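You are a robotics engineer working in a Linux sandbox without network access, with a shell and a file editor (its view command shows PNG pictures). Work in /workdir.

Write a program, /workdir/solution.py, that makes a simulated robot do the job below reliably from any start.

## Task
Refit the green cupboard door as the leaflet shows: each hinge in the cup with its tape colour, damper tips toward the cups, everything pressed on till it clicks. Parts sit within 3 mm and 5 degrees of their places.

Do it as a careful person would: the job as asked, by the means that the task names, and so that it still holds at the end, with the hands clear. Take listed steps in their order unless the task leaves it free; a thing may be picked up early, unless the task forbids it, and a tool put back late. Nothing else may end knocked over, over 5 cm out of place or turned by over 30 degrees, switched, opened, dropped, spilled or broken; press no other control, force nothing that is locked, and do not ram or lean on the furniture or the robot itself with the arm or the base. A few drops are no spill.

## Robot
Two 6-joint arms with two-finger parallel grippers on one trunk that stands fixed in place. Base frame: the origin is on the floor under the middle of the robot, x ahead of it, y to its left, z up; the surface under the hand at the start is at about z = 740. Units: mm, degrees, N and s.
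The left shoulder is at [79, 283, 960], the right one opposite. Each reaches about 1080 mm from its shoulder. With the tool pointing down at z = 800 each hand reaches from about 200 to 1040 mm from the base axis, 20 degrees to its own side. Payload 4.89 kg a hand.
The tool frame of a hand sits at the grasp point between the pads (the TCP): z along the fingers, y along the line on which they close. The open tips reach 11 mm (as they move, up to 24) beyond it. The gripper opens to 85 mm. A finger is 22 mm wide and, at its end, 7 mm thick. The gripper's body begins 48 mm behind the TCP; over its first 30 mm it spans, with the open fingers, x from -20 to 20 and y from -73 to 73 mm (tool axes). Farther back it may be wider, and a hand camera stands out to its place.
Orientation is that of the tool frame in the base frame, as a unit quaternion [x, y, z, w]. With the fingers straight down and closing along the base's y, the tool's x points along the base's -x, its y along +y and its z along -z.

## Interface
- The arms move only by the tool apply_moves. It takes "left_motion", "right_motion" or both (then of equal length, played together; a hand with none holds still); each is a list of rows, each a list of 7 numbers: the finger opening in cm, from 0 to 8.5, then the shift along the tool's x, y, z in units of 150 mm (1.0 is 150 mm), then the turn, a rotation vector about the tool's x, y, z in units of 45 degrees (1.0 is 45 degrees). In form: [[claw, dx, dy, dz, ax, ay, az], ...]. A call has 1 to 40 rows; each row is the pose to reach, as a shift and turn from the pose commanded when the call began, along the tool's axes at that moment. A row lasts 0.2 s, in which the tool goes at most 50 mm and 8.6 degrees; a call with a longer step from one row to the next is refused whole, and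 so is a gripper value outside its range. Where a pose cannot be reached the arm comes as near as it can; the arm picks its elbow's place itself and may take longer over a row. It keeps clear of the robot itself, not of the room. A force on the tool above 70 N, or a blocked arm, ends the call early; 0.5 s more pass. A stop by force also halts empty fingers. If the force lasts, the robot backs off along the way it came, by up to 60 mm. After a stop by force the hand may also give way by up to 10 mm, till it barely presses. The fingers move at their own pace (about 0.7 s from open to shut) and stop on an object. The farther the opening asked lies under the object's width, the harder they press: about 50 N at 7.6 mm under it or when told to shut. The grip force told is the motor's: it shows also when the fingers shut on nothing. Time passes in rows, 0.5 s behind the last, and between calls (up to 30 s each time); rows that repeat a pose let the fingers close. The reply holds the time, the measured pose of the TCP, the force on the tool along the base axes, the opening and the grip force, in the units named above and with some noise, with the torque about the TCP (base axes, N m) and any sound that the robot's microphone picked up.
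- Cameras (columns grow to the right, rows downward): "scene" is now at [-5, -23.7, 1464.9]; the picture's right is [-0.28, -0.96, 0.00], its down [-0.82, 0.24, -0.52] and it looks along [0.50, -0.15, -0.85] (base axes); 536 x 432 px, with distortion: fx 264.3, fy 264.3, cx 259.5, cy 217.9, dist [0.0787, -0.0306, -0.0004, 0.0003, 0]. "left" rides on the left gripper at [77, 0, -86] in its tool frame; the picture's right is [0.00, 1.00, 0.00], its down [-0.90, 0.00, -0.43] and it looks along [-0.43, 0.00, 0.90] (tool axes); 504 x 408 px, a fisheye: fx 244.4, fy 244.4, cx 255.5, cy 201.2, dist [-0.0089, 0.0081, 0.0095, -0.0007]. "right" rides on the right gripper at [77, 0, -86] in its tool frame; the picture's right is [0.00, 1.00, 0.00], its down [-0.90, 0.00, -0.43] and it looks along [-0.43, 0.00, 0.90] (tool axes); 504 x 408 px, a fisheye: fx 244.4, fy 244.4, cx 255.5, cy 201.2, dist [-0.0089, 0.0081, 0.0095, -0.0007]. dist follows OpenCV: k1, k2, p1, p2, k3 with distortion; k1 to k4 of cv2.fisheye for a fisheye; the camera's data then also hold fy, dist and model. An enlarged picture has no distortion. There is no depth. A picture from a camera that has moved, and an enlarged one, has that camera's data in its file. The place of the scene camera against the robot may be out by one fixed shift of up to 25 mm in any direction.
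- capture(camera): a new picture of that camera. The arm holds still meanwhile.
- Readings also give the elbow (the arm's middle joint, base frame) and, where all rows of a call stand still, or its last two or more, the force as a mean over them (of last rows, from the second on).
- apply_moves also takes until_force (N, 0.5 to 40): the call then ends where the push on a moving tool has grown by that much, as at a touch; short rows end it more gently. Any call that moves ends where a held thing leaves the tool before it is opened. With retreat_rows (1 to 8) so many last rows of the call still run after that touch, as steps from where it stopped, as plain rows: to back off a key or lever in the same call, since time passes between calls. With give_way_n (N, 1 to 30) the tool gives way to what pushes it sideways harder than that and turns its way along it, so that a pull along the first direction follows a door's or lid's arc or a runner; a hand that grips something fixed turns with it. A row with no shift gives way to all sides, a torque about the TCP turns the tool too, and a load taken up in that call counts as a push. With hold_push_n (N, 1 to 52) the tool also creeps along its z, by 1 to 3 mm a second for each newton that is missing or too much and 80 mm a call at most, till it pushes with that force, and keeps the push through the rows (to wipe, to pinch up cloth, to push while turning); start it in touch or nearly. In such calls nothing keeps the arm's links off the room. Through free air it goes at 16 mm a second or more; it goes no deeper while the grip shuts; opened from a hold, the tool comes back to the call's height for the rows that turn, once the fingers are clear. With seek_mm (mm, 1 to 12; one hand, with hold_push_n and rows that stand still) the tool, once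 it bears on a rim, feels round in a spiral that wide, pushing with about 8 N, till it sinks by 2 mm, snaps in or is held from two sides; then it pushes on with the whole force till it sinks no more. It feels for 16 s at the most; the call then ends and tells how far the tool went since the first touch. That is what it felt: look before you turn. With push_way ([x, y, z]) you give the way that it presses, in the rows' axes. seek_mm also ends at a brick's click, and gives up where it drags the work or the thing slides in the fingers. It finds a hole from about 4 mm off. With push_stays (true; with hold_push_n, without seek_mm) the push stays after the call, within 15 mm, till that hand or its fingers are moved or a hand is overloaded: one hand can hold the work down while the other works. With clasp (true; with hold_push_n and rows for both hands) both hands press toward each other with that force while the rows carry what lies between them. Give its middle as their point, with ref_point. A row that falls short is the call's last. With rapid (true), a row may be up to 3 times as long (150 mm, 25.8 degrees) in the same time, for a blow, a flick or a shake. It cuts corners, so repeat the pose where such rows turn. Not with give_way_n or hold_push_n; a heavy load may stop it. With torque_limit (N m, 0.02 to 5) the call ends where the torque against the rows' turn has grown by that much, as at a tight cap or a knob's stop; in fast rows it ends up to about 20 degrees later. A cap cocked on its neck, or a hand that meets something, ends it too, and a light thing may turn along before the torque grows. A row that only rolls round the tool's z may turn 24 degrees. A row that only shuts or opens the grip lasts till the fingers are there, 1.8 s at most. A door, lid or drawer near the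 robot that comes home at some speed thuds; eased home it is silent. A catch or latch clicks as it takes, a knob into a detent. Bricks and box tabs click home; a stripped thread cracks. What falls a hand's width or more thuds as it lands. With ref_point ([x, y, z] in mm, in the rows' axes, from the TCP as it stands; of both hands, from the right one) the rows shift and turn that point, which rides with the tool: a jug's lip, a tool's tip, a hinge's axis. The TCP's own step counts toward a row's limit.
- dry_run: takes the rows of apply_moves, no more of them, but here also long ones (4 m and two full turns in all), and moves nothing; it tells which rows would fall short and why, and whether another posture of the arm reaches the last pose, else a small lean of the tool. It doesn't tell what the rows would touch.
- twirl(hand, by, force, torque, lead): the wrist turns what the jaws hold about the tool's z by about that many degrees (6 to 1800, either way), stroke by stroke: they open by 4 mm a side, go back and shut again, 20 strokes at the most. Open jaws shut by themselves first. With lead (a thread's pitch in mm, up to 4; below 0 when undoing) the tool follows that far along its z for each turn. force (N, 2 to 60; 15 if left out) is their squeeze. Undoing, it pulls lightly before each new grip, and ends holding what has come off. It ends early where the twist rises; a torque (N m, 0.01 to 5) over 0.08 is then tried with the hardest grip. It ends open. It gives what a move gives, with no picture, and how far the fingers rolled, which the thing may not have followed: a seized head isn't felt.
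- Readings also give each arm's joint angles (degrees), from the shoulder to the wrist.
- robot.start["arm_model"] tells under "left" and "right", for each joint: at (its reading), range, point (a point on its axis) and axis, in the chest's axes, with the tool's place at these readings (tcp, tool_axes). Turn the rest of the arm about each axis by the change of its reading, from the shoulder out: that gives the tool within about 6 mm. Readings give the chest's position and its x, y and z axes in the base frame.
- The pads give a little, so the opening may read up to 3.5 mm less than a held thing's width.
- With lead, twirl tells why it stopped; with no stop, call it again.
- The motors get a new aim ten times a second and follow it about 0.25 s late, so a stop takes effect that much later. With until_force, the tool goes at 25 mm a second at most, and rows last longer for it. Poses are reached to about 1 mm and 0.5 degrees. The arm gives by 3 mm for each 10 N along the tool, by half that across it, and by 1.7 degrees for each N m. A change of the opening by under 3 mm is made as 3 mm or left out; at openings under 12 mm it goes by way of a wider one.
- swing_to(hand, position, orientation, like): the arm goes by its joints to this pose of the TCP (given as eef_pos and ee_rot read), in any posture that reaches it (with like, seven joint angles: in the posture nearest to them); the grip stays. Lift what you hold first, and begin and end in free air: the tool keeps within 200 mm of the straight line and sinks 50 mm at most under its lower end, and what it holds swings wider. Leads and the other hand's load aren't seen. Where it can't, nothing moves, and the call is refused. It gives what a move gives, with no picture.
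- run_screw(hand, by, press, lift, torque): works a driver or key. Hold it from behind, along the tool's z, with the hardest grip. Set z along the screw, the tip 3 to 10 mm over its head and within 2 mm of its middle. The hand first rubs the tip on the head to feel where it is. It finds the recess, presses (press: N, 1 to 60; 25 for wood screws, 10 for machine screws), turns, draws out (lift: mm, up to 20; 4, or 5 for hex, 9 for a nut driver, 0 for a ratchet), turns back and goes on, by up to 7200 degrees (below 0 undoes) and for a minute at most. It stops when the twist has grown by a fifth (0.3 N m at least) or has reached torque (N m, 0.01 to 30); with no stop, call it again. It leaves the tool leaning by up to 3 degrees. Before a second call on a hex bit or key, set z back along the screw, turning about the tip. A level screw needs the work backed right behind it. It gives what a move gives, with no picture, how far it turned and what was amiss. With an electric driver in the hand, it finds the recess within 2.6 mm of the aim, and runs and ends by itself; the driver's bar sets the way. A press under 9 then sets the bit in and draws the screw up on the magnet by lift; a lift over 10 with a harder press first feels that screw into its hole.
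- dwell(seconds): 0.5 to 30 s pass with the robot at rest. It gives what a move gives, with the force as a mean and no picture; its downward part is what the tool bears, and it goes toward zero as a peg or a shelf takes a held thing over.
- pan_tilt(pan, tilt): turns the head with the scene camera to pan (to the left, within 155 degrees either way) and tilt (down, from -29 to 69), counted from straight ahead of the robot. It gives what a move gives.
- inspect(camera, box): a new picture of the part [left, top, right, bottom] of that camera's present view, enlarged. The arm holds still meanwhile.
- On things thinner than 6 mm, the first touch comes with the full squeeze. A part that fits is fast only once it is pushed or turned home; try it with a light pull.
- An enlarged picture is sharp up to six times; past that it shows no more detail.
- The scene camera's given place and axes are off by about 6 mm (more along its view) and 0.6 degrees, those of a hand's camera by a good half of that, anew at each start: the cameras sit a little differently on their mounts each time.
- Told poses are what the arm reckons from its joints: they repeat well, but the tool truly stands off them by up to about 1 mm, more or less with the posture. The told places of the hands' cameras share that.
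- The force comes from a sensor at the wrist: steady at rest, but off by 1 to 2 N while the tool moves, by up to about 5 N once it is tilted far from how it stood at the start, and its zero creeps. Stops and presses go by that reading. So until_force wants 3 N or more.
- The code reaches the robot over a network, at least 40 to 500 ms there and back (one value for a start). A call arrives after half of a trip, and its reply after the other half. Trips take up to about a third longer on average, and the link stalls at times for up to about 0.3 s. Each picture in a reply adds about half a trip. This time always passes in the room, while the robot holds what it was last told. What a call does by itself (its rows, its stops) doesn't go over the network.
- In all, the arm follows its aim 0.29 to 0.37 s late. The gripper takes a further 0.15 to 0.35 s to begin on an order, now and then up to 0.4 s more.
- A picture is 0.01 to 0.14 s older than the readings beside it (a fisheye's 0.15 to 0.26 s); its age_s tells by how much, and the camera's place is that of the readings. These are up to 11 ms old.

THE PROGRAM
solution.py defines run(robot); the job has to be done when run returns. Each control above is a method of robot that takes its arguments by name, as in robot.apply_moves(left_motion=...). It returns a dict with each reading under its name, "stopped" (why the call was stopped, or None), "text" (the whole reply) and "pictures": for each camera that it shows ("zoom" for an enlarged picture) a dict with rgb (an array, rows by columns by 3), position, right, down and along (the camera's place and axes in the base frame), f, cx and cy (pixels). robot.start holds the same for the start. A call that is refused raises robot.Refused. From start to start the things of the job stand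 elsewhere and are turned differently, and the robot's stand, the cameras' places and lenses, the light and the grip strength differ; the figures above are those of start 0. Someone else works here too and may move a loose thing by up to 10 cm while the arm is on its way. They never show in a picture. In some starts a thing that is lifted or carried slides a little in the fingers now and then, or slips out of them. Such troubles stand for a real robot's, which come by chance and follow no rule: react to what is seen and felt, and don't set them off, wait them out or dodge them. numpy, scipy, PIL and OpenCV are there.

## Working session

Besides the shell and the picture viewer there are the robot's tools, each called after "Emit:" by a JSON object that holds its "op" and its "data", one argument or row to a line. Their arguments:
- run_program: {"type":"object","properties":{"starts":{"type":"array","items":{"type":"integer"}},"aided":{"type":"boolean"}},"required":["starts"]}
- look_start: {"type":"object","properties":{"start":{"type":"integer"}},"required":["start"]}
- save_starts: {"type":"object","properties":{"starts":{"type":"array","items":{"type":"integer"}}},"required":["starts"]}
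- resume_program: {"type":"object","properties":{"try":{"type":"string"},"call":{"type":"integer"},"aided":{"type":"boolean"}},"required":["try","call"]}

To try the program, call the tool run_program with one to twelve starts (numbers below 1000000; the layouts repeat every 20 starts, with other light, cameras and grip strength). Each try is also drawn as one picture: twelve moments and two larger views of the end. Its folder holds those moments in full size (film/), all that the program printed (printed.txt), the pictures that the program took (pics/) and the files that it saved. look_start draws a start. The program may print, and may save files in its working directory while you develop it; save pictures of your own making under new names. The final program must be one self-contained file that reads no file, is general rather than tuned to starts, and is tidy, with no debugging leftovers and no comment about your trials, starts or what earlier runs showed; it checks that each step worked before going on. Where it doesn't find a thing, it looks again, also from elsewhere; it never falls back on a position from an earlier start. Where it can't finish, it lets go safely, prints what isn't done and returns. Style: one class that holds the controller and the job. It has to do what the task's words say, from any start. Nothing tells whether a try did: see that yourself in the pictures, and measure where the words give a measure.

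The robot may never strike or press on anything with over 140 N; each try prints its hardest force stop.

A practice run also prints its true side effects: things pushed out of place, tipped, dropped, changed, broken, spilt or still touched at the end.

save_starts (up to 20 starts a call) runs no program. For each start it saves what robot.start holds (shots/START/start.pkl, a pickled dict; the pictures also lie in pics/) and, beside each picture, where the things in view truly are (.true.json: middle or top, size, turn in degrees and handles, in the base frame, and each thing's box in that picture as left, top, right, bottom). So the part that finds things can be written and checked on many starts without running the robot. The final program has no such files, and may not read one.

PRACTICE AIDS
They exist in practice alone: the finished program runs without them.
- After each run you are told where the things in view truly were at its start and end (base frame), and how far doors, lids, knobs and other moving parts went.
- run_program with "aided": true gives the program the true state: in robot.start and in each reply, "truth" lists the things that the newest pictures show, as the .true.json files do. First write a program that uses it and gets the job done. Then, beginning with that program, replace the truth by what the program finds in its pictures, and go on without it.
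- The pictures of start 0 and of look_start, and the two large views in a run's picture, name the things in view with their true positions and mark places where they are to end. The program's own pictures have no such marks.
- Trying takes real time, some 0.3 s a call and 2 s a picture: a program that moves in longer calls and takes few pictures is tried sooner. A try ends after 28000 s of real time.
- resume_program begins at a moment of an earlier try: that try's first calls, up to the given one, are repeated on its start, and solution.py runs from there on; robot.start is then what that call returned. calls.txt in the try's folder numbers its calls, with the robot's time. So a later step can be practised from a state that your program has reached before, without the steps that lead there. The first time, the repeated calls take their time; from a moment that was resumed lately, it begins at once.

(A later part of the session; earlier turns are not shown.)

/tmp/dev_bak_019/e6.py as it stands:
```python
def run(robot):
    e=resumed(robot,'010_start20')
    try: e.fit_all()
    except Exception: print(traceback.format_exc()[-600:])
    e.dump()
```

```bash
cd /workdir; cat dev/g5.py; cat dev/dbg.py; cat dev/e6.py dev/e8.py; cat dev/b dev/final
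```

```text
# ---------------------------------------------------------------- the controller

TABLE_HEIGHT = 740.0
OTHER = dict(zip(HANDS, HANDS[::-1]))
PARKED = {hand: shift(335, 290 * side, 1470) @ DOWN for hand, side in zip(HANDS, SIDES)}
AREA_CORNER, AREA_EXTENT = np.array([-230.0, -560, 0]), np.array([560.0, 1040])
STAND_OFF, LIFT, HOVER, RELEASE, TIP_GAP = 38.0, 10.0, 18.0, 8.0, 4.0


class Trouble(Exception):
    """A step did not go as planned; the text says how."""


class DoorFitter:
    """Finds the door and its fittings with the hand cameras and presses them on in the leaflet's order."""

    def __init__(self, robot):
        self.robot, self.reply = robot, robot.start
        self.mishaps = (Trouble, robot.Refused, ValueError)
        self.lenses = robot.start["pictures"]
        self.arms = {hand: arm_geometry(robot.start, hand) for hand in HANDS}
        self.bias = {hand: np.eye(4) for hand in HANDS}
        self.lens_error = {hand: np.eye(4) for hand in HANDS}
        self.mounts = {hand: inverse(self.tool(hand)) @ camera_pose(self.lenses[hand]) for hand in HANDS}
        self.opening = dict.fromkeys(HANDS, FULL_OPENING)
        self.grey = {}
        self.door = self.jig = self.table = self.held = self.grip = self.active = self.entry = None
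        self.floor = TABLE_HEIGHT
        self.boards, self.leaflets, self.parts, self.lost, self.tapes = [], [], [], [], {}
        self.clicks = self.searches = 0
        for body in KINDS:
            prepare_search(body)
        prepare_handling()

    def note(self, *words):
        pass

    # ------------------------------------------------------------ what is where

    def fixtures(self):
        return [(DOOR, self.door), (JIG, self.jig), *((BOARD, pose) for pose in self.boards)]

    def things(self, *but):
        parts = [(p.body, p.pose) for p in self.parts if p is not self.held and not any(p is q for q in but)]
        return self.fixtures() + [(LEAFLET, pose) for pose in self.leaflets] + parts

    def near(self, point, *but):
        """The things that may hide something at the point."""
        return [(body, pose) for body, pose in self.things(*but) if body is not LEAFLET and np.linalg.norm(
            np.maximum(np.abs(carry(inverse(pose), point) - body.centre) - body.size / 2, 0)) < 90]

    def obstacles(self, hand, *but):
        """Boxes round all that is known, the parked arm, and what lies beyond the area that was looked over."""
        top, things = self.floor + 270, []
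        bounds = [((150, 2000), (-2000, 2000), (self.floor - 60, self.floor))]
        for x, y, z in (arm.base for arm in self.arms.values()):
            bounds.append(((x - 75, x + 75), (y - 75, y + 75), (0, z + 80)))
        if self.door is not None:
            x, y, _ = self.jig[:3, 3] + AREA_CORNER
            bounds += [((x + 120, 2000), (-2000, y - 60), (self.floor, top)),
                       ((x + AREA_EXTENT[0] + (120 if self.leaflets else -70), 2000), (-2000, 2000), (self.floor, top))]
            things = self.things(*but)
        arm, parked = self.arms[OTHER[hand]], PARKED[OTHER[hand]]
        frames, halves = boxes_of([(shape([box(*b, spacing=5000) for b in bounds]), np.eye(4)),
                                   (gripper_shape(FULL_OPENING), parked), *things])
        arm_frames, arm_halves = arm_boxes(arm, parked[None], solve_arm(arm, parked)[2])
        return np.concatenate([frames, arm_frames[0]]), np.concatenate([halves, arm_halves])

    def seat_of(self, body, side):
        if body is HINGE or body is BUFFER:
            return self.door @ shift(mirrored(CUP if body is HINGE else BUFFER_HOLE, side) + body.seat)
        return next(p.pose for p in self.parts if p.body is HINGE and p.side == side) @ shift(body.seat)

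    # ------------------------------------------------------------ moving

    def tool(self, hand):
        rot = Rotation.from_quat(self.reply[hand + "_ee_rot"]).as_matrix()
        return self.bias[hand] @ frame(rot, self.reply[hand + "_eef_pos"])

    def call(self, name, **arguments):
        reply = getattr(self.robot, name)(**arguments)
        self.clicks += bool(re.search(r"heard:.*(snap|click)", reply["text"]))
        return reply

    def rows(self, hand, poses):
        """The poses as rows for a call, with turns that run on smoothly past half a circle."""
        changes = np.array([untwist(inverse(self.tool(hand)) @ pose) for pose in poses])
        for before, now in zip(changes[:, 3:], changes[1:, 3:]):
            choices = now + 2 * np.pi * np.outer((0, -1, 1), unit(now))
            now[:] = min(choices, key=lambda choice: np.linalg.norm(choice - before))
        rows = np.column_stack([np.full(len(poses), self.opening[hand] / 10), changes[:, :3] / 150,
                                np.degrees(changes[:, 3:]) / 45])
        return {hand + "_motion": rows.round(5).tolist()}

    def play(self, hand, poses, rest=1, **options):
        """Leads the tool through the poses; tells why it stopped early, if it did."""
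        poses = list(poses) + [poses[-1]] * rest
        while poses:
            count = next((k for k, p in enumerate(poses[:40]) if k and apart(self.tool(hand), p)[1] > 160), 40)
            self.reply = self.call("apply_moves", **self.rows(hand, poses[:count]), **options)
            if self.reply["stopped"] or "out of reach" in self.reply["text"]:
                return self.reply["stopped"] or "out of reach"
            poses = poses[count:]
        return None

    def slide(self, hand, goal, step=8.0, rest=1, **options):
        return self.play(hand, line(self.tool(hand), goal, step), rest, **options)

    def withdraw(self, hand, goal):
        """Goes straight to a pose close by, also when the arm is still sprung from a push."""
        for _ in range(3):
            self.slide(hand, goal, 7, 3)
            if apart(self.tool(hand), goal)[0] < 3:
                break

    def set_opening(self, hand, opening):
        self.opening[hand] = float(np.clip(opening, 0, FULL_OPENING))
        self.play(hand, [self.tool(hand)], 5)

    def low_corners(self, arm, start, goal, opening, load, obstacles):
        """Closely spaced poses between start and goal that lift a load no higher than it has to go."""
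        poses = np.array([start, *(glide(arm, start, goal, 13) or [goal])])
        rises, index = np.arange(0, 120, 5), np.arange(len(poses))
        gaps = np.array([room(arm, shift(0, 0, rise) @ poses, opening, obstacles, load)[0] for rise in rises])
        needed = np.where(gaps < np.minimum(8, gaps.max(0)), rises[:, None] + 5, 0).max(0)
        needed[[0, -1]] = 0
        needed = (needed - 10 * np.maximum(np.abs(index[:, None] - index) - 1, 0)).max(1)
        return [shift(0, 0, rise) @ pose for rise, pose in zip(needed, poses)]

    def detours(self, arm, start, goal, opening, load, obstacles):
        """Corners to pass between start and goal, the lowest first, each with the room that is asked of that way."""
        if load:
            yield self.low_corners(arm, start, goal, opening, load, obstacles), 5
        top = max(start[2, 3], goal[2, 3])
        for ample in (10, 2):
            yield [], ample
            for lift, aside in itertools.product((0, 20, 45, 80, 140, 230), (0, 100, -100)):
                yield [shift(aside, 0, top + lift - end[2, 3]) @ end for end in (start, goal)], ample

    def ways(self, hand, start, goal, opening, load, obstacles):
        """Lists of tool poses from start to goal that keep clear of everything; a load goes at a gentle pace."""
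        arm = self.arms[hand]
        ends, _ = room(arm, np.array([start, goal]), opening, obstacles, load)
        for corners, ample in self.detours(arm, start, goal, opening, load, obstacles):
            corners = [start, *(p for p in corners if min(sum(apart(p, end)) for end in (start, goal)) > 1), goal]
            stretches = [glide(arm, a, b, 18 if load else 35) for a, b in zip(corners, corners[1:])]
            if any(stretch is None for stretch in stretches):
                continue
            poses = sum(stretches, [])
            if np.abs(np.diff(solve_arm(arm, [start] + poses)[0], axis=0)).max() > 25:
                continue
            dense = np.array([p for a, b in zip([start] + poses, poses) for p in line(a, b, 9)])
            away = [np.linalg.norm(dense[:, :2, 3] - p[:2, 3], axis=1) + 20 * np.abs(dense - p)[:, :3, :3].max((1, 2))
                    for p in (start, goal)]
            needed = np.minimum(ample, np.min([end - 1.5 + 0.15 * a for end, a in zip(ends, away)], axis=0))
            if (room(arm, dense, opening, obstacles, load)[0] >= needed).all():
                yield poses

    def route(self, hand, start, goal, opening, part=None, beyond=()):
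        """The first clear way that the arm can follow; a goal that has none is avoided from then on."""
        load = part and (part.body, part.in_hand)
        for poses in itertools.islice(self.ways(hand, start, goal, opening, load, self.obstacles(hand, part)), 6):
            trial = [start, *poses[::len(poses) // 30 + 1], goal, *beyond]
            if "fall short" not in self.call("dry_run", **self.rows(hand, trial))["text"]:
                return poses
        self.arms[hand].barred.append(goal)
        raise Trouble(f"there is no clear way for the {hand} hand")

    def travel(self, hand, goal, opening=None):
        """Goes to a pose by a clear way and lets the arm settle."""
        if self.active not in (None, hand):
            self.park(self.active)
        self.active = hand
        opening = self.opening[hand] if opening is None else opening
        poses = self.route(hand, self.tool(hand), goal, max(opening, self.reply[hand + "_finger_gap"]), self.held)
        self.opening[hand] = opening
        stopped = self.play(hand, poses, rest=4)
        if stopped or apart(self.tool(hand), goal)[0] > 6:
            raise Trouble(f"the {hand} hand did not get there ({stopped})")

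    def park(self, hand):
        self.active = hand
        self.travel(hand, PARKED[hand], FULL_OPENING)
        self.active = None

    def touch(self, hands, point, yaw, depth):
        """Lowers one hand's finger tips onto a point, going up to `depth` past it; returns the pose aimed at."""
        def cost(hand):
            gaps, margin = room(self.arms[hand], shift(0, 0, 1.5) @ poses, TIP_GAP, self.obstacles(hand), enough=3)
            turning = np.array([apart(self.tool(hand), pose)[1] for pose in poses])
            return tightness(gaps, margin) + turning / 400 + 0.4 * (hand != self.active)

        poses = np.array([shift(point) @ turn(Z, yaw + more) @ DOWN @ shift(0, 0, -finger_reach(TIP_GAP))
                          for more in range(0, 360, 90)])
        costs = np.array([cost(hand) for hand in hands])
        if np.isinf(costs.min()):
            raise Trouble("there is no room for the finger tips")
        which, k = np.unravel_index(costs.argmin(), costs.shape)
        hand, pose = hands[which], poses[k]
        self.travel(hand, shift(0, 0, depth + 10) @ pose, TIP_GAP)
        self.withdraw(hand, shift(0, 0, depth + 2) @ pose)
        if not self.slide(hand, shift(0, 0, -depth) @ pose, 1.2, 2, until_force=4):
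            self.withdraw(hand, shift(0, 0, 30) @ pose)
            raise Trouble("the finger tips felt nothing")
        return pose

    # ------------------------------------------------------------ looking

    def aimed(self, hand, rot, point, distance):
        """The tool pose with that rotation from which the camera looks straight at the point."""
        camera = rot @ self.mounts[hand]
        return shift(point - camera[:3, 3] - distance * camera[:3, 2]) @ rot

    def usable(self, hand, poses):
        """A cost for each pose to look from; infinite where it is out of reach or too tight."""
        gaps, margin = room(self.arms[hand], np.array(poses), FULL_OPENING, self.obstacles(hand), enough=20)
        return np.where((gaps > 12) & (margin > 3), np.maximum(0, 12 - margin) / 6, np.inf)

    def zoom(self, hand, point, half):
        """An enlarged picture that shows `half` mm to each side of a point."""
        lens, tool = self.lenses[hand], self.tool(hand)
        ahead = carry(inverse(tool @ self.mounts[hand] @ self.lens_error[hand]), point)
        size = np.array(lens["rgb"].shape[1::-1]) - 1
        reach = np.clip(lens["f"] * np.arctan(half / np.linalg.norm(ahead)), 24, 150)
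        middle = np.clip(fisheye_pixel(lens, ahead), reach, size - reach)
        corners = [int(c) for c in (*(middle - reach), *(middle + reach))]
        picture = self.call("inspect", camera=hand, box=corners)["pictures"]["zoom"]
        view = view_of(picture, picture["rgb"])
        view.hand, view.pose = hand, self.bias[hand] @ view.told @ self.lens_error[hand]
        view.screens = [(finger_shape(round(self.reply[hand + "_finger_gap"])), tool)]
        view.grey = self.grey.get(hand)
        return view

    def go_to_first(self, hand, poses, price=0.5):
        """Takes the open hand to the first of the poses that can be used, and tells whether there was one."""
        for _ in range(3):
            costs = self.usable(hand, poses) + price * np.arange(len(poses))
            if np.isinf(costs.min()):
                break
            with contextlib.suppress(Trouble):
                self.travel(hand, poses[int(costs.argmin())], FULL_OPENING)
                return True
        return False

    def find_door(self):
        """Finds the door roughly, by its colour, with the head camera."""
        for pan, tilt in ((-15, 58), (15, 58), (-45, 55), (45, 55), (0, 40)):
            self.robot.pan_tilt(pan=pan, tilt=tilt)
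            picture = self.robot.capture(camera="scene")["pictures"]["scene"]
            self.door = self.jig = green_slab(picture, self.floor + DOOR_HEIGHT)
            if self.door is not None:
                return
        raise Trouble("the green door is not to be seen")

    def calibrate_hand(self, hand, side):
        """Looks at the door from several sides to learn how the hand's camera truly sits."""
        def look(point, half, distance, yaw, pitch):
            point = carry(self.door, point)
            rots = [turn(Z, yaw + more) @ turn(Y, pitch - lean) @ DOWN for lean in (0, 12, 24) for more in (0, -25, 25)]
            if self.go_to_first(hand, [self.aimed(hand, r, point, distance) for r in rots]):
                return self.zoom(hand, point, half)
            return None

        first = hand == HANDS[0]
        overview = look((0, 0, 0), 235, 380, 0, 10)
        if overview is None:
            raise Trouble("the door is out of reach")
        door = overview.door = locate_door(overview, self.door, 56, np.r_[-6:7, 174:187])
        if agreement(DOOR, door, [overview], 1.0)[0] < 0.4:
            raise Trouble("the door's cups are not to be seen")
        views, cup = [overview], mirrored(CUP, side)
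        if first:
            self.door = self.jig = shift(door[:3, 3]) @ turn(Z, yaw_of(door))
        for stance in ((mirrored(BUFFER_HOLE, side) * 0.95, 50, 170, 0, 5), (cup, 50, 170, 90, 0),
< truncated lines 277-313 >
...     stations.remove((row, k))
                for j in {max(k - 1, 0), min(k, 3)}:
                    middle = (corner[0] + 140 + 280 * row, places[j:j + 2].mean(), self.floor)
                    views.append(self.zoom(hand, np.array(middle), 152))
        for view in views:
            view.edges = picture_edges(view)
        return views

    def find_furniture(self, views):
        """Finds the table's near corner, the boards and the leaflets."""
        def find(body, outline, corner, extent, yaws, least):
            for view in views:
                sift_edges(view, self.fixtures() + [(LEAFLET, pose) for pose in self.leaflets], only_grey=False)
            corner = np.r_[self.jig[:2, 3] + corner, self.floor + outline[0, 2]]
            score, pose = find_outline(outline, views, corner, extent, yaws)
            self.note("outline", score, pose[:3, 3] - self.jig[:3, 3], yaw_of(pose))
            if score <= least:
                return []
            return [refine(body, pose @ shift(0, 0, -outline[0, 2]), views, (4, 3, 2, 1), trust=LYING_FLAT)]

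        self.boards, self.leaflets = [], []
        top = BOARD.edges[(BOARD.edges[:, 2] == 10) & (BOARD.owner == 0)][::3]
        for corner in ((-130, 170), (-130, -470)):
            self.boards += find(BOARD, top, corner, (320, 300), np.arange(-60, 60, 1.5), 0.2)
        foot = edge_rows(between((0, -210, 0), (0, 210, 0), 6), Y, Z, Z)
        self.leaflets += find(LEAFLET, foot, (180, -300), (170, 600), np.arange(-35, 35), 0.25)
        self.leaflets += find(LEAFLET, foot, (180, -850), (170, 330), np.arange(-35, 35), 0.12)
        rim = TABLE.edges[(TABLE.edges[:, 2] == 0) & (np.abs(TABLE.edges[:, :2]) < (450, 900)).all(1)][::2]
        self.table = find(TABLE, rim, (-330, 330), (210, 200), np.arange(-3, 3.1, 0.5), 0.3)

    def sift(self, views, *more):
        for view in views:
            sift_edges(view, [*self.things(), *((TABLE, pose) for pose in self.table), *more])

    def floors_at(self, point):
        """The heights on which a part near the point may lie."""
        heights = {self.floor}
        for body, pose in self.things():
            outside = np.abs(carry(inverse(pose), point) - body.centre)[:2] - body.size[:2] / 2
            if body is DOOR and outside.max() < -20:
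                heights.discard(self.floor)
            if body is not LEAFLET and body is not JIG and outside.max() < 15:
                heights.add(pose[2, 3] + 10 if body is BOARD else carry(pose, body.corners)[:, 2].max())
        return sorted(heights)

    def close_ups(self, point, half):
        for hand in self.hands_for(point):
            views = self.look_round(hand, point, half)
            if views:
                return views
        return []

    def look_round(self, hand, point, half):
        """Three pictures of a spot from sides as different as the room allows."""
        height = 50 + 1.15 * half
        outward = unit(np.cross(point - self.arms[hand].base, Z))
        poses = np.array([shift(point) @ turn(outward, lean) @ turn(Z, yaw) @ DOWN @ shift(0, 0, -height)
                          for lean in (0, 15, -15, 30, -30) for yaw in range(0, 360, 15)])
        costs = self.usable(hand, poses) + np.repeat([0, 1.5, 1.5, 4, 4], 24)
        poses, costs = poses[np.isfinite(costs)], costs[np.isfinite(costs)]
        if len(poses) < 6:
            return None
        eyes = (poses @ self.mounts[hand])[:, :3, 3]
        probes, screens = point + 6 * np.array([X, -X, Y, -Y]), joined([(DOOR, self.door), *self.near(point)])
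        hidden = np.array([ray_hits(screens, probes, eye).any(1).mean() for eye in eyes])
        angles = np.degrees(np.arccos(np.clip(unit(eyes - point) @ unit(eyes - point).T, -1, 1)))
        rolls = solve_arm(self.arms[hand], poses)[0][:, 5]
        costs = costs + np.abs(rolls) / 100 + 20 * hidden
        merit = (np.minimum(np.minimum(angles[:, :, None], angles[:, None]), angles[None])
                 - costs[:, None, None] - costs[:, None] - costs)
        chosen = sorted(np.unravel_index(merit.argmax(), merit.shape), key=lambda k: rolls[k])
        views = []
        for k in chosen[::-1 if self.reply[hand + "_joint angles"][6] > 0 else 1]:
            if self.go_to_first(hand, poses[np.argsort(angles[k])]):
                views.append(self.zoom(hand, point, half))
                views[-1].edges = picture_edges(views[-1])
        return views if len(views) > 1 else None

    def hands_for(self, point):
        """Both hands, the one that is better placed for the point first."""
        border = max(self.jig[1, 3], -120) + {"left": -80, "right": 80, None: 0}[self.active]
        return HANDS if point[1] > border else HANDS[::-1]

    def examine(self, point, half, kinds, recentre=True):
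        """Looks closely at a spot; a part that lies there is entered in the list and returned."""
        views = self.close_ups(point, half)
        if not views:
            self.note("examine NO VIEWS", point)
            return None
        self.boards = [refine(BOARD, pose, views, (2, 1, 0.6), self.near(point), (1, 1, 20, 100, 100, 3))
                       for pose in self.boards]
        self.sift(views)
        part = identify(point, kinds, views, self.near(point), self.floors_at(point), 0.3)
        self.note("examine", self.active, point, part and (part.body.name, part.share, part.worth, middle_of(part), angle_between(part.pose[:3, 2], Z)))
        if recentre and part and part.worth > 5:
            radius = part.body.size.max() / 2
            if np.linalg.norm((middle_of(part) - point)[:2]) + radius > half + 3:
                return self.examine(middle_of(part), max(radius + 20, 40), kinds, False)
        leniency = np.clip(self.searches - 1, 0, 3)
        if (not part or part.worth < (45 if part.share < 0.55 - 0.03 * leniency else 14 - 2.5 * leniency)
                or lowest_point(part.body, part.pose) < self.floor - 2.5):
            return None
        part.side, part.tried, part.tape = None, [], None
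        if part.body is HINGE:
            spots = [pixels_of(v, carry(part.pose, [(x, 0, 19.5) for x in (91, 95, 99)])) for v in views]
            part.tape = np.median([tint(sample(v.smooth, s[None])[0]) for v, s in zip(views, spots)], axis=(0, 1))
        self.parts.append(part)
        return part

    def missing(self):
        return [body for body in KINDS if sum(p.body is body for p in self.parts) < 2]

    def explained(self, spot, parts):
        return any((np.abs(carry(inverse(p.pose), spot) - p.body.centre) < p.body.size / 2 + 7).all() for p in parts)

    def pursue(self, views, corner, extent):
        """Examines the spots in an area where the pictures show something that is not in the list."""
        self.sift(views)
        spots = [s for s in loose_spots(views, np.r_[corner[:2], self.floor + 12], extent)
                 if all((carry(inverse(pose), s)[:2] * [1, -1] > 0).all() for pose in self.table)]
        hints, count = [], 2 * len(KINDS) - len(self.parts)
        for spot in spots[:40]:
            shown = [v for v in views if in_picture(v, pixels_of(v, spot), 15)]
            wanted = [b for b in self.missing() if b is not HINGE or sum(h.body is b for h in hints + self.parts) < 2]
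            if shown and wanted and not self.explained(spot, hints + self.parts):
                hint = identify(spot, wanted, shown, self.near(spot), self.floors_at(spot), 0.5)
                self.note("hint", spot, hint and (hint.body.name, hint.share, hint.worth))
                if hint and hint.worth > (40 if hint.body is HINGE else 4):
                    hints.append(hint)
                    self.sift(shown, *((h.body, h.pose) for h in hints))
            if sum(h.worth > 14 for h in hints) > count:
                break
        hints.sort(key=lambda h: -h.worth)
        hints[:count] = sorted(
            hints[:count], key=lambda h: (self.hands_for(middle_of(h))[0] != self.active, middle_of(h)[0]))
        places = [(middle_of(h), h.body.size.max() / 2 + 20) for h in hints]
        for point, half in places + [(s, 45) for s in spots[:3 + count] if not self.explained(s, hints)]:
            if self.missing() and not self.explained(point, self.parts):
                self.examine(point, max(half, 40), [b for b in KINDS if b is not HINGE or half > 60])

    def search_area(self):
        """Looks over the whole area, from other standpoints each time."""
        views = self.survey(np.array([25, 45, 0]) * (0, 1, -1)[self.searches % 3])
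        self.searches += 1
        self.find_furniture(views)
        self.pursue(views, self.jig[:3, 3] + AREA_CORNER, AREA_EXTENT)

    def search_near(self, part):
        """Looks for a part where it last was, and then round that place."""
        point = middle_of(part)
        point[2] = min(point[2], max(self.floors_at(point)) + 12)
        if not self.examine(point, part.body.size.max() / 2 + 25, [part.body]):
            self.pursue(self.close_ups(point, 150), point - 135, (270, 270))


import pickle, time, traceback
np.set_printoptions(precision=2, suppress=True, linewidth=200)
class Spy:
    def __init__(s, robot):
        s._r=robot; s.start=robot.start; s.Refused=robot.Refused; s.n=0; s.log=open('log.txt','w'); s.t0=time.time()
    def __getattr__(s, name):
        f=getattr(s._r,name)
        def call(**kw):
            try: r=f(**kw)
            except s.Refused as e:
                print('   REFUSED',name,e,file=s.log,flush=True); raise
            s.n+=1
            if name=='dry_run':
                if 'short' in r['text']: print('#%d dry'%s.n,len(list(kw.values())[0]),r['text'][:130],file=s.log,flush=True)
            elif name!='inspect' and name!='capture':
                h='left' if 'left_motion' in kw or kw.get('hand')=='left' else 'right'
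                opts={k:v for k,v in kw.items() if 'motion' not in k and k!='push_way'}
                m=kw.get(h+'_motion')
                extra=[l for l in r['text'].split('\n') if not l.startswith(('left_','right_','time_s','chest','head pan','left joints allow','right joints allow','stopped in row'))]
                print('#%d t%.0f %s %s rows%s w%s'%(s.n,r['time_s'],name[:5],h[0],m and len(m),m and round(m[-1][0]*10)),opts or '',np.array(r[h+'_eef_pos']),'F',np.array(r[h+'_ft_force']),'gap',r[h+'_finger_gap'],r[h+'_grasp_force'],(r['stopped'] or '').replace('the force on the tool changed by as much as was asked; the commanded pose now lies on the row\'s line, as far along as the tool got','TOUCH'),' / '.join(extra)[:200],file=s.log,flush=True)
            return r
        return call
def fmt(w):
    if isinstance(w,(float,np.floating)): return '%.2f'%w
    if isinstance(w,(tuple,list)): return '('+' '.join(map(fmt,w))+')'
    return str(w)
class Dev(DoorFitter):
    def plan(s,part,goals,final,askew=False):
        p=super().plan(part,goals,final,askew)
        if p.cost<np.inf: p.ptilt=tilts(part.pose@p.pick)
        return p
    def fit_all(s):
        for body in KINDS:
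            for side in SIDES:
                if not s.fitted(body,side): s.fit(body,side)
    def choose(s,body,side):
        while s.lost: s.search_near(s.lost.pop())
        s.dump(f'state{s.robot.n}.pkl',False); s.note('STATE',s.robot.n)
        return super().choose(body,side)
    def note(s,*w): print('  >',*map(fmt,w),'[%ds]'%(time.time()-s.robot.t0),file=s.robot.log,flush=True)
    def zoom(s,hand,point,half):
        v=super().zoom(hand,point,half)
        s.__dict__.setdefault('shots',{})[s.robot.n]=dict(hand=hand,pose=v.pose,told=v.told,tool=s.tool(hand),grey=v.grey,point=point,half=half,gap=s.reply[hand+'_finger_gap'])
        print('#%d zoom'%s.robot.n,np.array(point),round(half),file=s.robot.log,flush=True)
        return v
    def dump(s,name='state.pkl',shots=True):
        d={k:v for k,v in vars(s).items() if k not in('mishaps','robot','lenses','reply','parts','held','lost','grip')}
        d['parts']=[{**vars(p),'body':p.body.name} for p in s.parts]
        d['tools']={h:s.tool(h) for h in HANDS}; d['held']=[i for i,p in enumerate(s.parts) if p is s.held]; d['n']=s.robot.n
        d['lens']={h:{k:v for k,v in s.lenses[h].items() if k!='rgb'} for h in HANDS}
        if not shots: d.pop('shots',None)
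        pickle.dump(d,open(name,'wb'))
    def restore(s,path):
        d=pickle.load(open(path,'rb')); body={b.name:b for b in KINDS}
        d['parts']=[Record(**{**p,'body':body[p['body']]}) for p in d['parts']]
        d['held']=d['parts'][d['held'][0]] if d['held'] else None
        d.pop('shots',None); d.pop('n'); d.pop('arms'); d.pop('lost',None); vars(s).update(d)
def show_plan(p):
    if p.cost==np.inf: return 'none'
    return 'up%.0f '%angle_between(p.goal[:3,2],Z)+'cost %.2f %s w%.0f open%.0f tilt %.0f/%.0f tip %s'%(p.cost,p.hand[0],p.family.width,p.opening,p.ptilt,tilts(p.goal@p.grasp),carry(p.grasp,(0,0,finger_reach(p.family.width))).round(1))
def resumed(robot,run,name='state.pkl'):
    import json
    old=pickle.load(open('/workdir/shots/0/start.pkl','rb'))
    class R:
        Refused=robot.Refused
        def __getattr__(s,n): return getattr(robot,n)
    r=R(); r.start={**old,**robot.start,'pictures':old['pictures']}
    e=Dev(Spy(r)); e.restore(f'/workdir/runs/{run}/{name}')
    e.lenses={h:{**e.lens[h],'rgb':old['pictures'][h]['rgb']} for h in HANDS} if hasattr(e,'lens') else e.lenses
    return e
def run(robot):
    e=resumed(robot,'023_start41')
    try:
        e.bias={h:np.eye(4) for h in HANDS}; h='right'; e.opening[h]=0; e.active=h
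        top=e.tool(h).copy()
        for opening in (12,4,0):
            out=[]
            e.withdraw(h,shift(0,0,5)@top); e.set_opening(h,opening)
            for k in range(24):
                e.withdraw(h,shift(0,0,0.13*k-2)@top)
                s=e.slide(h,shift(0,0,-11)@top,1.5,2,until_force=4)
                m=re.search(r'limit at (\d+)',s or '')
                out.append(int(m.group(1)) if m else round(e.reply[h+'_eef_pos'][2]-790,1))
            print(opening,e.reply[h+'_finger_gap'],*out)
    except Exception: print(traceback.format_exc()[-100:])
    e.withdraw(h,shift(0,0,30)@top)
def run(robot):
    e=Dev(Spy(robot))
    try: e.run(); e.dump()
    except Exception: print(traceback.format_exc()[-300:])
#!/bin/bash
cd /workdir; cat dev/g[0-6].py dev/dbg.py dev/${1:-e8}.py > solution.py; python3 -m py_compile solution.py && echo built
#!/usr/bin/env python3
# builds the tidy file: dev/final [path]
import re,sys
s=''.join(open(f'/workdir/dev/g{k}.py').read() for k in range(7))
s=s.replace("    def note(self, *words):\n        pass\n\n","")
s=''.join(l for l in s.splitlines(True) if not l.lstrip().startswith('self.note('))
s=s.rstrip('\n')+'\n\n\ndef run(robot):\n    DoorFitter(robot).run()\n'
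assert 'note' not in s.replace('notes where','')
compile(s,'solution.py','exec')
open(sys.argv[1] if len(sys.argv)>1 else '/workdir/solution.py','w').write(s)
print(len(s.splitlines()),'lines')
```

```bash
cd /workdir; grep -n -A32 '^#28[6-9] \|^#290 ' runs/029_start64/log.txt | sed -n 1,10p >/dev/null; awk '/^#288 /,/^#335 /' runs/029_start64/log.txt | cut -c1-330; ls runs/029_start64 | head -50; ls runs/029_start64/pics | sed -n '1,400p' | tr '\n' ' ' | cut -c1-2500
```

```text
#288 zoom [ 308.92 -461.93  758.12] 51
  > confirm flange cover 0.56 113.50 [ 0.28 -0.03 -0.08] 0.02 [1256s]
#290 t517 apply l rows9 w82 {'until_force': 5} [ 304.3 -460.5  778. ] F [-0.4 -1.1 -0.5] gap 82.5 0.0  
#291 t519 apply l rows6 w82 {'until_force': 4} [ 305.8 -460.9  771.2] F [-0.9 -0.9 -1.1] gap 82.5 0.2  
#292 t522 apply l rows6 w62  [ 305.7 -461.   771.5] F [-0.9 -0.5 -0.9] gap 70.0 40.1  
#293 t523 apply l rows3 w62  [ 305.5 -461.   781.3] F [-1.2 -0.6 -0.8] gap 70.0 40.0  
#295 t529 apply l rows25 w62  [ 503.9 -284.2  811.2] F [ 0.1 -0.2  0.1] gap 70.0 40.2  
#296 zoom [ 501.68 -284.2   797.75] 47
  > held 0.77 [ 0.19  0.47 -0.42 -0.01 -0.29 -0.01] [1309s]
#297 zoom [ 501.77 -285.    771.33] 85
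  > door 0.73 [-0.26 -0.24 -0.05] 0.14 [1314s]
#298 t532 apply l rows5 w62  [ 503.9 -285.3  805.3] F [0.4 0.2 0.3] gap 70.0 40.0  
#299 t534 apply l rows3 w62  [ 503.8 -286.2  804.4] F [ 0.6  0.3 -0.1] gap 70.0 39.8  
  > over [ 0.   -0.49 13.93] [1330s]
#300 t536 apply l rows18 w62 {'until_force': 7} [ 503.4 -286.4  800.2] F [ 0.5 -0.1  1.3] gap 70.0 39.8 stopped in row 9 (left hand): TOUCH 
  > touch [-0.4  -0.61  9.74] 2 [1340s]
#301 t548 apply l rows7 w62 {'hold_push_n': 12, 'seek_mm': 4} [ 495.9 -283.   797.1] F [ -2.1 -12.7   7.9] gap 70.0 39.7  the left tool went since the first touch: [-7.3, 3.3, -2.8]
  > seek [-7.89  2.87  6.64] 2 [1397s]
  > TROUBLE the flange cover does not go into its place [1397s]
#302 t550 apply l rows6 w62  [ 496.5 -282.6  805.4] F [  2.3 -15.6  -6. ] gap 70.0 40.7  
#303 t551 apply l rows4 w62  [ 496.3 -282.4  811.6] F [  3.1 -13.7  -6.6] gap 70.0 39.7  
#305 t553 apply l rows15 w62  [ 483.9 -276.4  823.3] F [0.2 0.7 0.3] gap 57.1 0.0 stopped in row 4 (left hand): the force on the tool passed its limit at 79 N (the readings are from after the stop); the commanded pose is now the measured one stops so far: 1, the hardest at 79 N
#306 t555 apply l rows6 w78  [ 483.7 -278.   823.7] F [ 0.2  0.5 -0.1] gap 78.4 0.0  stops so far: 1, the hardest at 79 N
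#307 t558 apply l rows9 w78  [ 489.5 -276.2  861.4] F [ 0.4  0.4 -1.1] gap 78.4 0.0  stops so far: 1, the hardest at 79 N
#309 t565 apply l rows32 w85  [ 352.5  226.2 1402.9] F [ 0.4 -0.4 -0.6] gap 85.2 0.2  stops so far: 1, the hardest at 79 N
#310 t567 apply l rows8 w85  [ 334.7  289.5 1470.4] F [ 0.2 -0.4 -0.6] gap 85.2 0.1  stops so far: 1, the hardest at 79 N
#312 t573 apply r rows25 w85  [ 538.2 -256.4  907. ] F [-0.8 -0.6  0.6] gap 85.2 0.1  stops so far: 1, the hardest at 79 N
#313 zoom [ 482.2  -276.6   804.02] 60
#315 t577 apply r rows17 w85  [ 453.8 -285.1  919.2] F [-0.2  0.2  0.3] gap 85.2 0.0  stops so far: 1, the hardest at 79 N
#316 zoom [ 482.2  -276.6   804.02] 60
#318 t584 apply r rows26 w85  [ 482.7 -275.6  922.7] F [-0.2 -0.2  0.5] gap 85.2 0.2  stops so far: 1, the hardest at 79 N
#319 zoom [ 482.2  -276.6   804.02] 60
  > examine right [ 482.2  -276.6   804.02] (flange cover 0.78 48.00 [ 464.47 -271.27  775.65] 2.00) [1497s]
  > STATE 319 [1497s]
  > plan flange cover -1 True up0 cost 0.08 r w70 open82 tilt 2/0 tip [-0.   0.   3.5] [1497s]
#321 t590 apply r rows23 w82  [ 473.7 -271.7  863.8] F [-0.2 -0.6  0.5] gap 81.9 0.1  stops so far: 1, the hardest at 79 N
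#322 t594 apply r rows18 w82  [ 466.1 -271.2  828.4] F [-0.2 -0.4  0.6] gap 81.9 0.0  stops so far: 1, the hardest at 79 N
#323 zoom [ 464.47 -271.27  775.65] 51
  > confirm flange cover 0.82 109.50 [ 0.02 -0.15 -0.02] 0.01 [1524s]
#325 t597 apply r rows9 w82 {'until_force': 5} [ 465.5 -270.1  795.9] F [-0.5  0.   0.7] gap 81.9 0.0  stops so far: 1, the hardest at 79 N
#326 t599 apply r rows5 w82 {'until_force': 4} [ 465.5 -271.1  790. ] F [-0.3  0.   0.8] gap 81.9 0.0  stops so far: 1, the hardest at 79 N
#327 t601 apply r rows6 w62  [ 465.5 -270.6  790.2] F [-0.4 -0.2  1.1] gap 70.0 40.1  stops so far: 1, the hardest at 79 N
#328 t602 apply r rows3 w62  [ 465.4 -270.4  800.3] F [-0.5 -0.3  0. ] gap 70.0 40.3  stops so far: 1, the hardest at 79 N
#330 t608 apply r rows23 w62  [ 501.  -283.6  811. ] F [-0.6 -0.2  0.3] gap 70.0 39.9  stops so far: 1, the hardest at 79 N
#331 t610 apply r rows5 w62  [ 501.9 -283.8  812.1] F [ 0.  -0.7  0.6] gap 70.0 40.1  stops so far: 1, the hardest at 79 N
#332 zoom [ 501.57 -284.84  797.71] 47
  > held 0.82 [ 0.19  0.33 -0.2   0.03  0.46 -0.03] [1570s]
#333 zoom [ 501.77 -285.    771.33] 85
  > door 0.66 [-0.92  0.28 -0.03] 0.09 [1573s]
#334 t613 apply r rows5 w62  [ 501.  -283.7  806. ] F [-0.3 -0.2  0.4] gap 70.0 40.7  stops so far: 1, the hardest at 79 N
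#335 t614 apply r rows3 w62  [ 500.8 -284.7  805.2] F [-0.1 -0.3  0.6] gap 70.0 39.8  stops so far: 1, the hardest at 79 N
calls.txt
film
film.png
log.txt
pics
printed.txt
solution.py
state.pkl
state245.pkl
state282.pkl
state319.pkl
state357.pkl
state393.pkl
state433.pkl
state470.pkl
state492.pkl
state529.pkl
state56.pkl
state569.pkl
state605.pkl
000_left.json 000_left.png 000_right.json 000_right.png 000_scene.json 000_scene.png 010_scene.json 010_scene.png 014_zoom.json 014_zoom.png 017_zoom.json 017_zoom.png 021_zoom.json 021_zoom.png 024_zoom.json 024_zoom.png 028_zoom.json 028_zoom.png 031_zoom.json 031_zoom.png 044_zoom.json 044_zoom.png 048_zoom.json 048_zoom.png 051_zoom.json 051_zoom.png 055_zoom.json 055_zoom.png 058_zoom.json 058_zoom.png 062_zoom.json 062_zoom.png 072_zoom.json 072_zoom.png 075_zoom.json 075_zoom.png 076_zoom.json 076_zoom.png 080_zoom.json 080_zoom.png 081_zoom.json 081_zoom.png 084_zoom.json 084_zoom.png 085_zoom.json 085_zoom.png 089_zoom.json 089_zoom.png 090_zoom.json 090_zoom.png 093_zoom.json 093_zoom.png 099_zoom.json 099_zoom.png 100_zoom.json 100_zoom.png 104_zoom.json 104_zoom.png 107_zoom.json 107_zoom.png 110_zoom.json 110_zoom.png 111_zoom.json 111_zoom.png 115_zoom.json 115_zoom.png 118_zoom.json 118_zoom.png 122_zoom.json 122_zoom.png 125_zoom.json 125_zoom.png 129_zoom.json 129_zoom.png 132_zoom.json 132_zoom.png 136_zoom.json 136_zoom.png 139_zoom.json 139_zoom.png 143_zoom.json 143_zoom.png 146_zoom.json 146_zoom.png 149_zoom.json 149_zoom.png 153_zoom.json 153_zoom.png 159_zoom.json 159_zoom.png 162_zoom.json 162_zoom.png 165_zoom.json 165_zoom.png 169_zoom.json 169_zoom.png 172_zoom.json 172_zoom.png 176_zoom.json 176_zoom.png 180_zoom.json 180_zoom.png 184_zoom.json 184_zoom.png 188_zoom.json 188_zoom.png 191_zoom.json 191_zoom.png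 194_zoom.json 194_zoom.png 199_zoom.json 199_zoom.png 202_zoom.json 202_zoom.png 205_zoom.json 205_zoom.png 209_zoom.json 209_zoom.png 212_zoom.json 212_zoom.png 215_zoom.json 215_zoom.png 218_zoom.json 218_zoom.png 222_zoom.json 222_zoom.png 225_zoom.json 225_zoom.png 228_zoom.json 228_zoom.png 231_zoom.json 231_zoom.png 235_zoom.json 235_zoom.png 239_zoom.json 239_zoom.png 243_zoom.json 243_zoom.png 252_zoom.json 252_zoom.png 253_zoom.json 253_zoom.png 260_zoom.json 260_zoom.png 261_zoom.json 261_zoom.png 273_zoom.json 273_zoom.png 276_zoom.json 276_zoom.png 279_zoom.json 279_zoom.png 282_zoom.json 282_zoom.png 292_zoom.json 292_zoom.png 293_zoom.json 293_zoom.png 300_zoom.json 300_zoom.png 301_zoom.json 301_zoom.png 312_zoom.json 312_zoom.png 316_zoom.json 316_zoom.png 319_zoom.json 319_zoom.png 325_zoom.json 325_zoom.png 334_zoom.json 334_zoom.png 335_zoom.json 335_zoom.png 352_zoom.json 352_zoom.png 356_zoom.json 356_zoom.png 359_zoom.json 359_zoom.png 363_zoom.json 363_zoom.png 373_zoom.json 373_zoom.png 374_zoom.j
```

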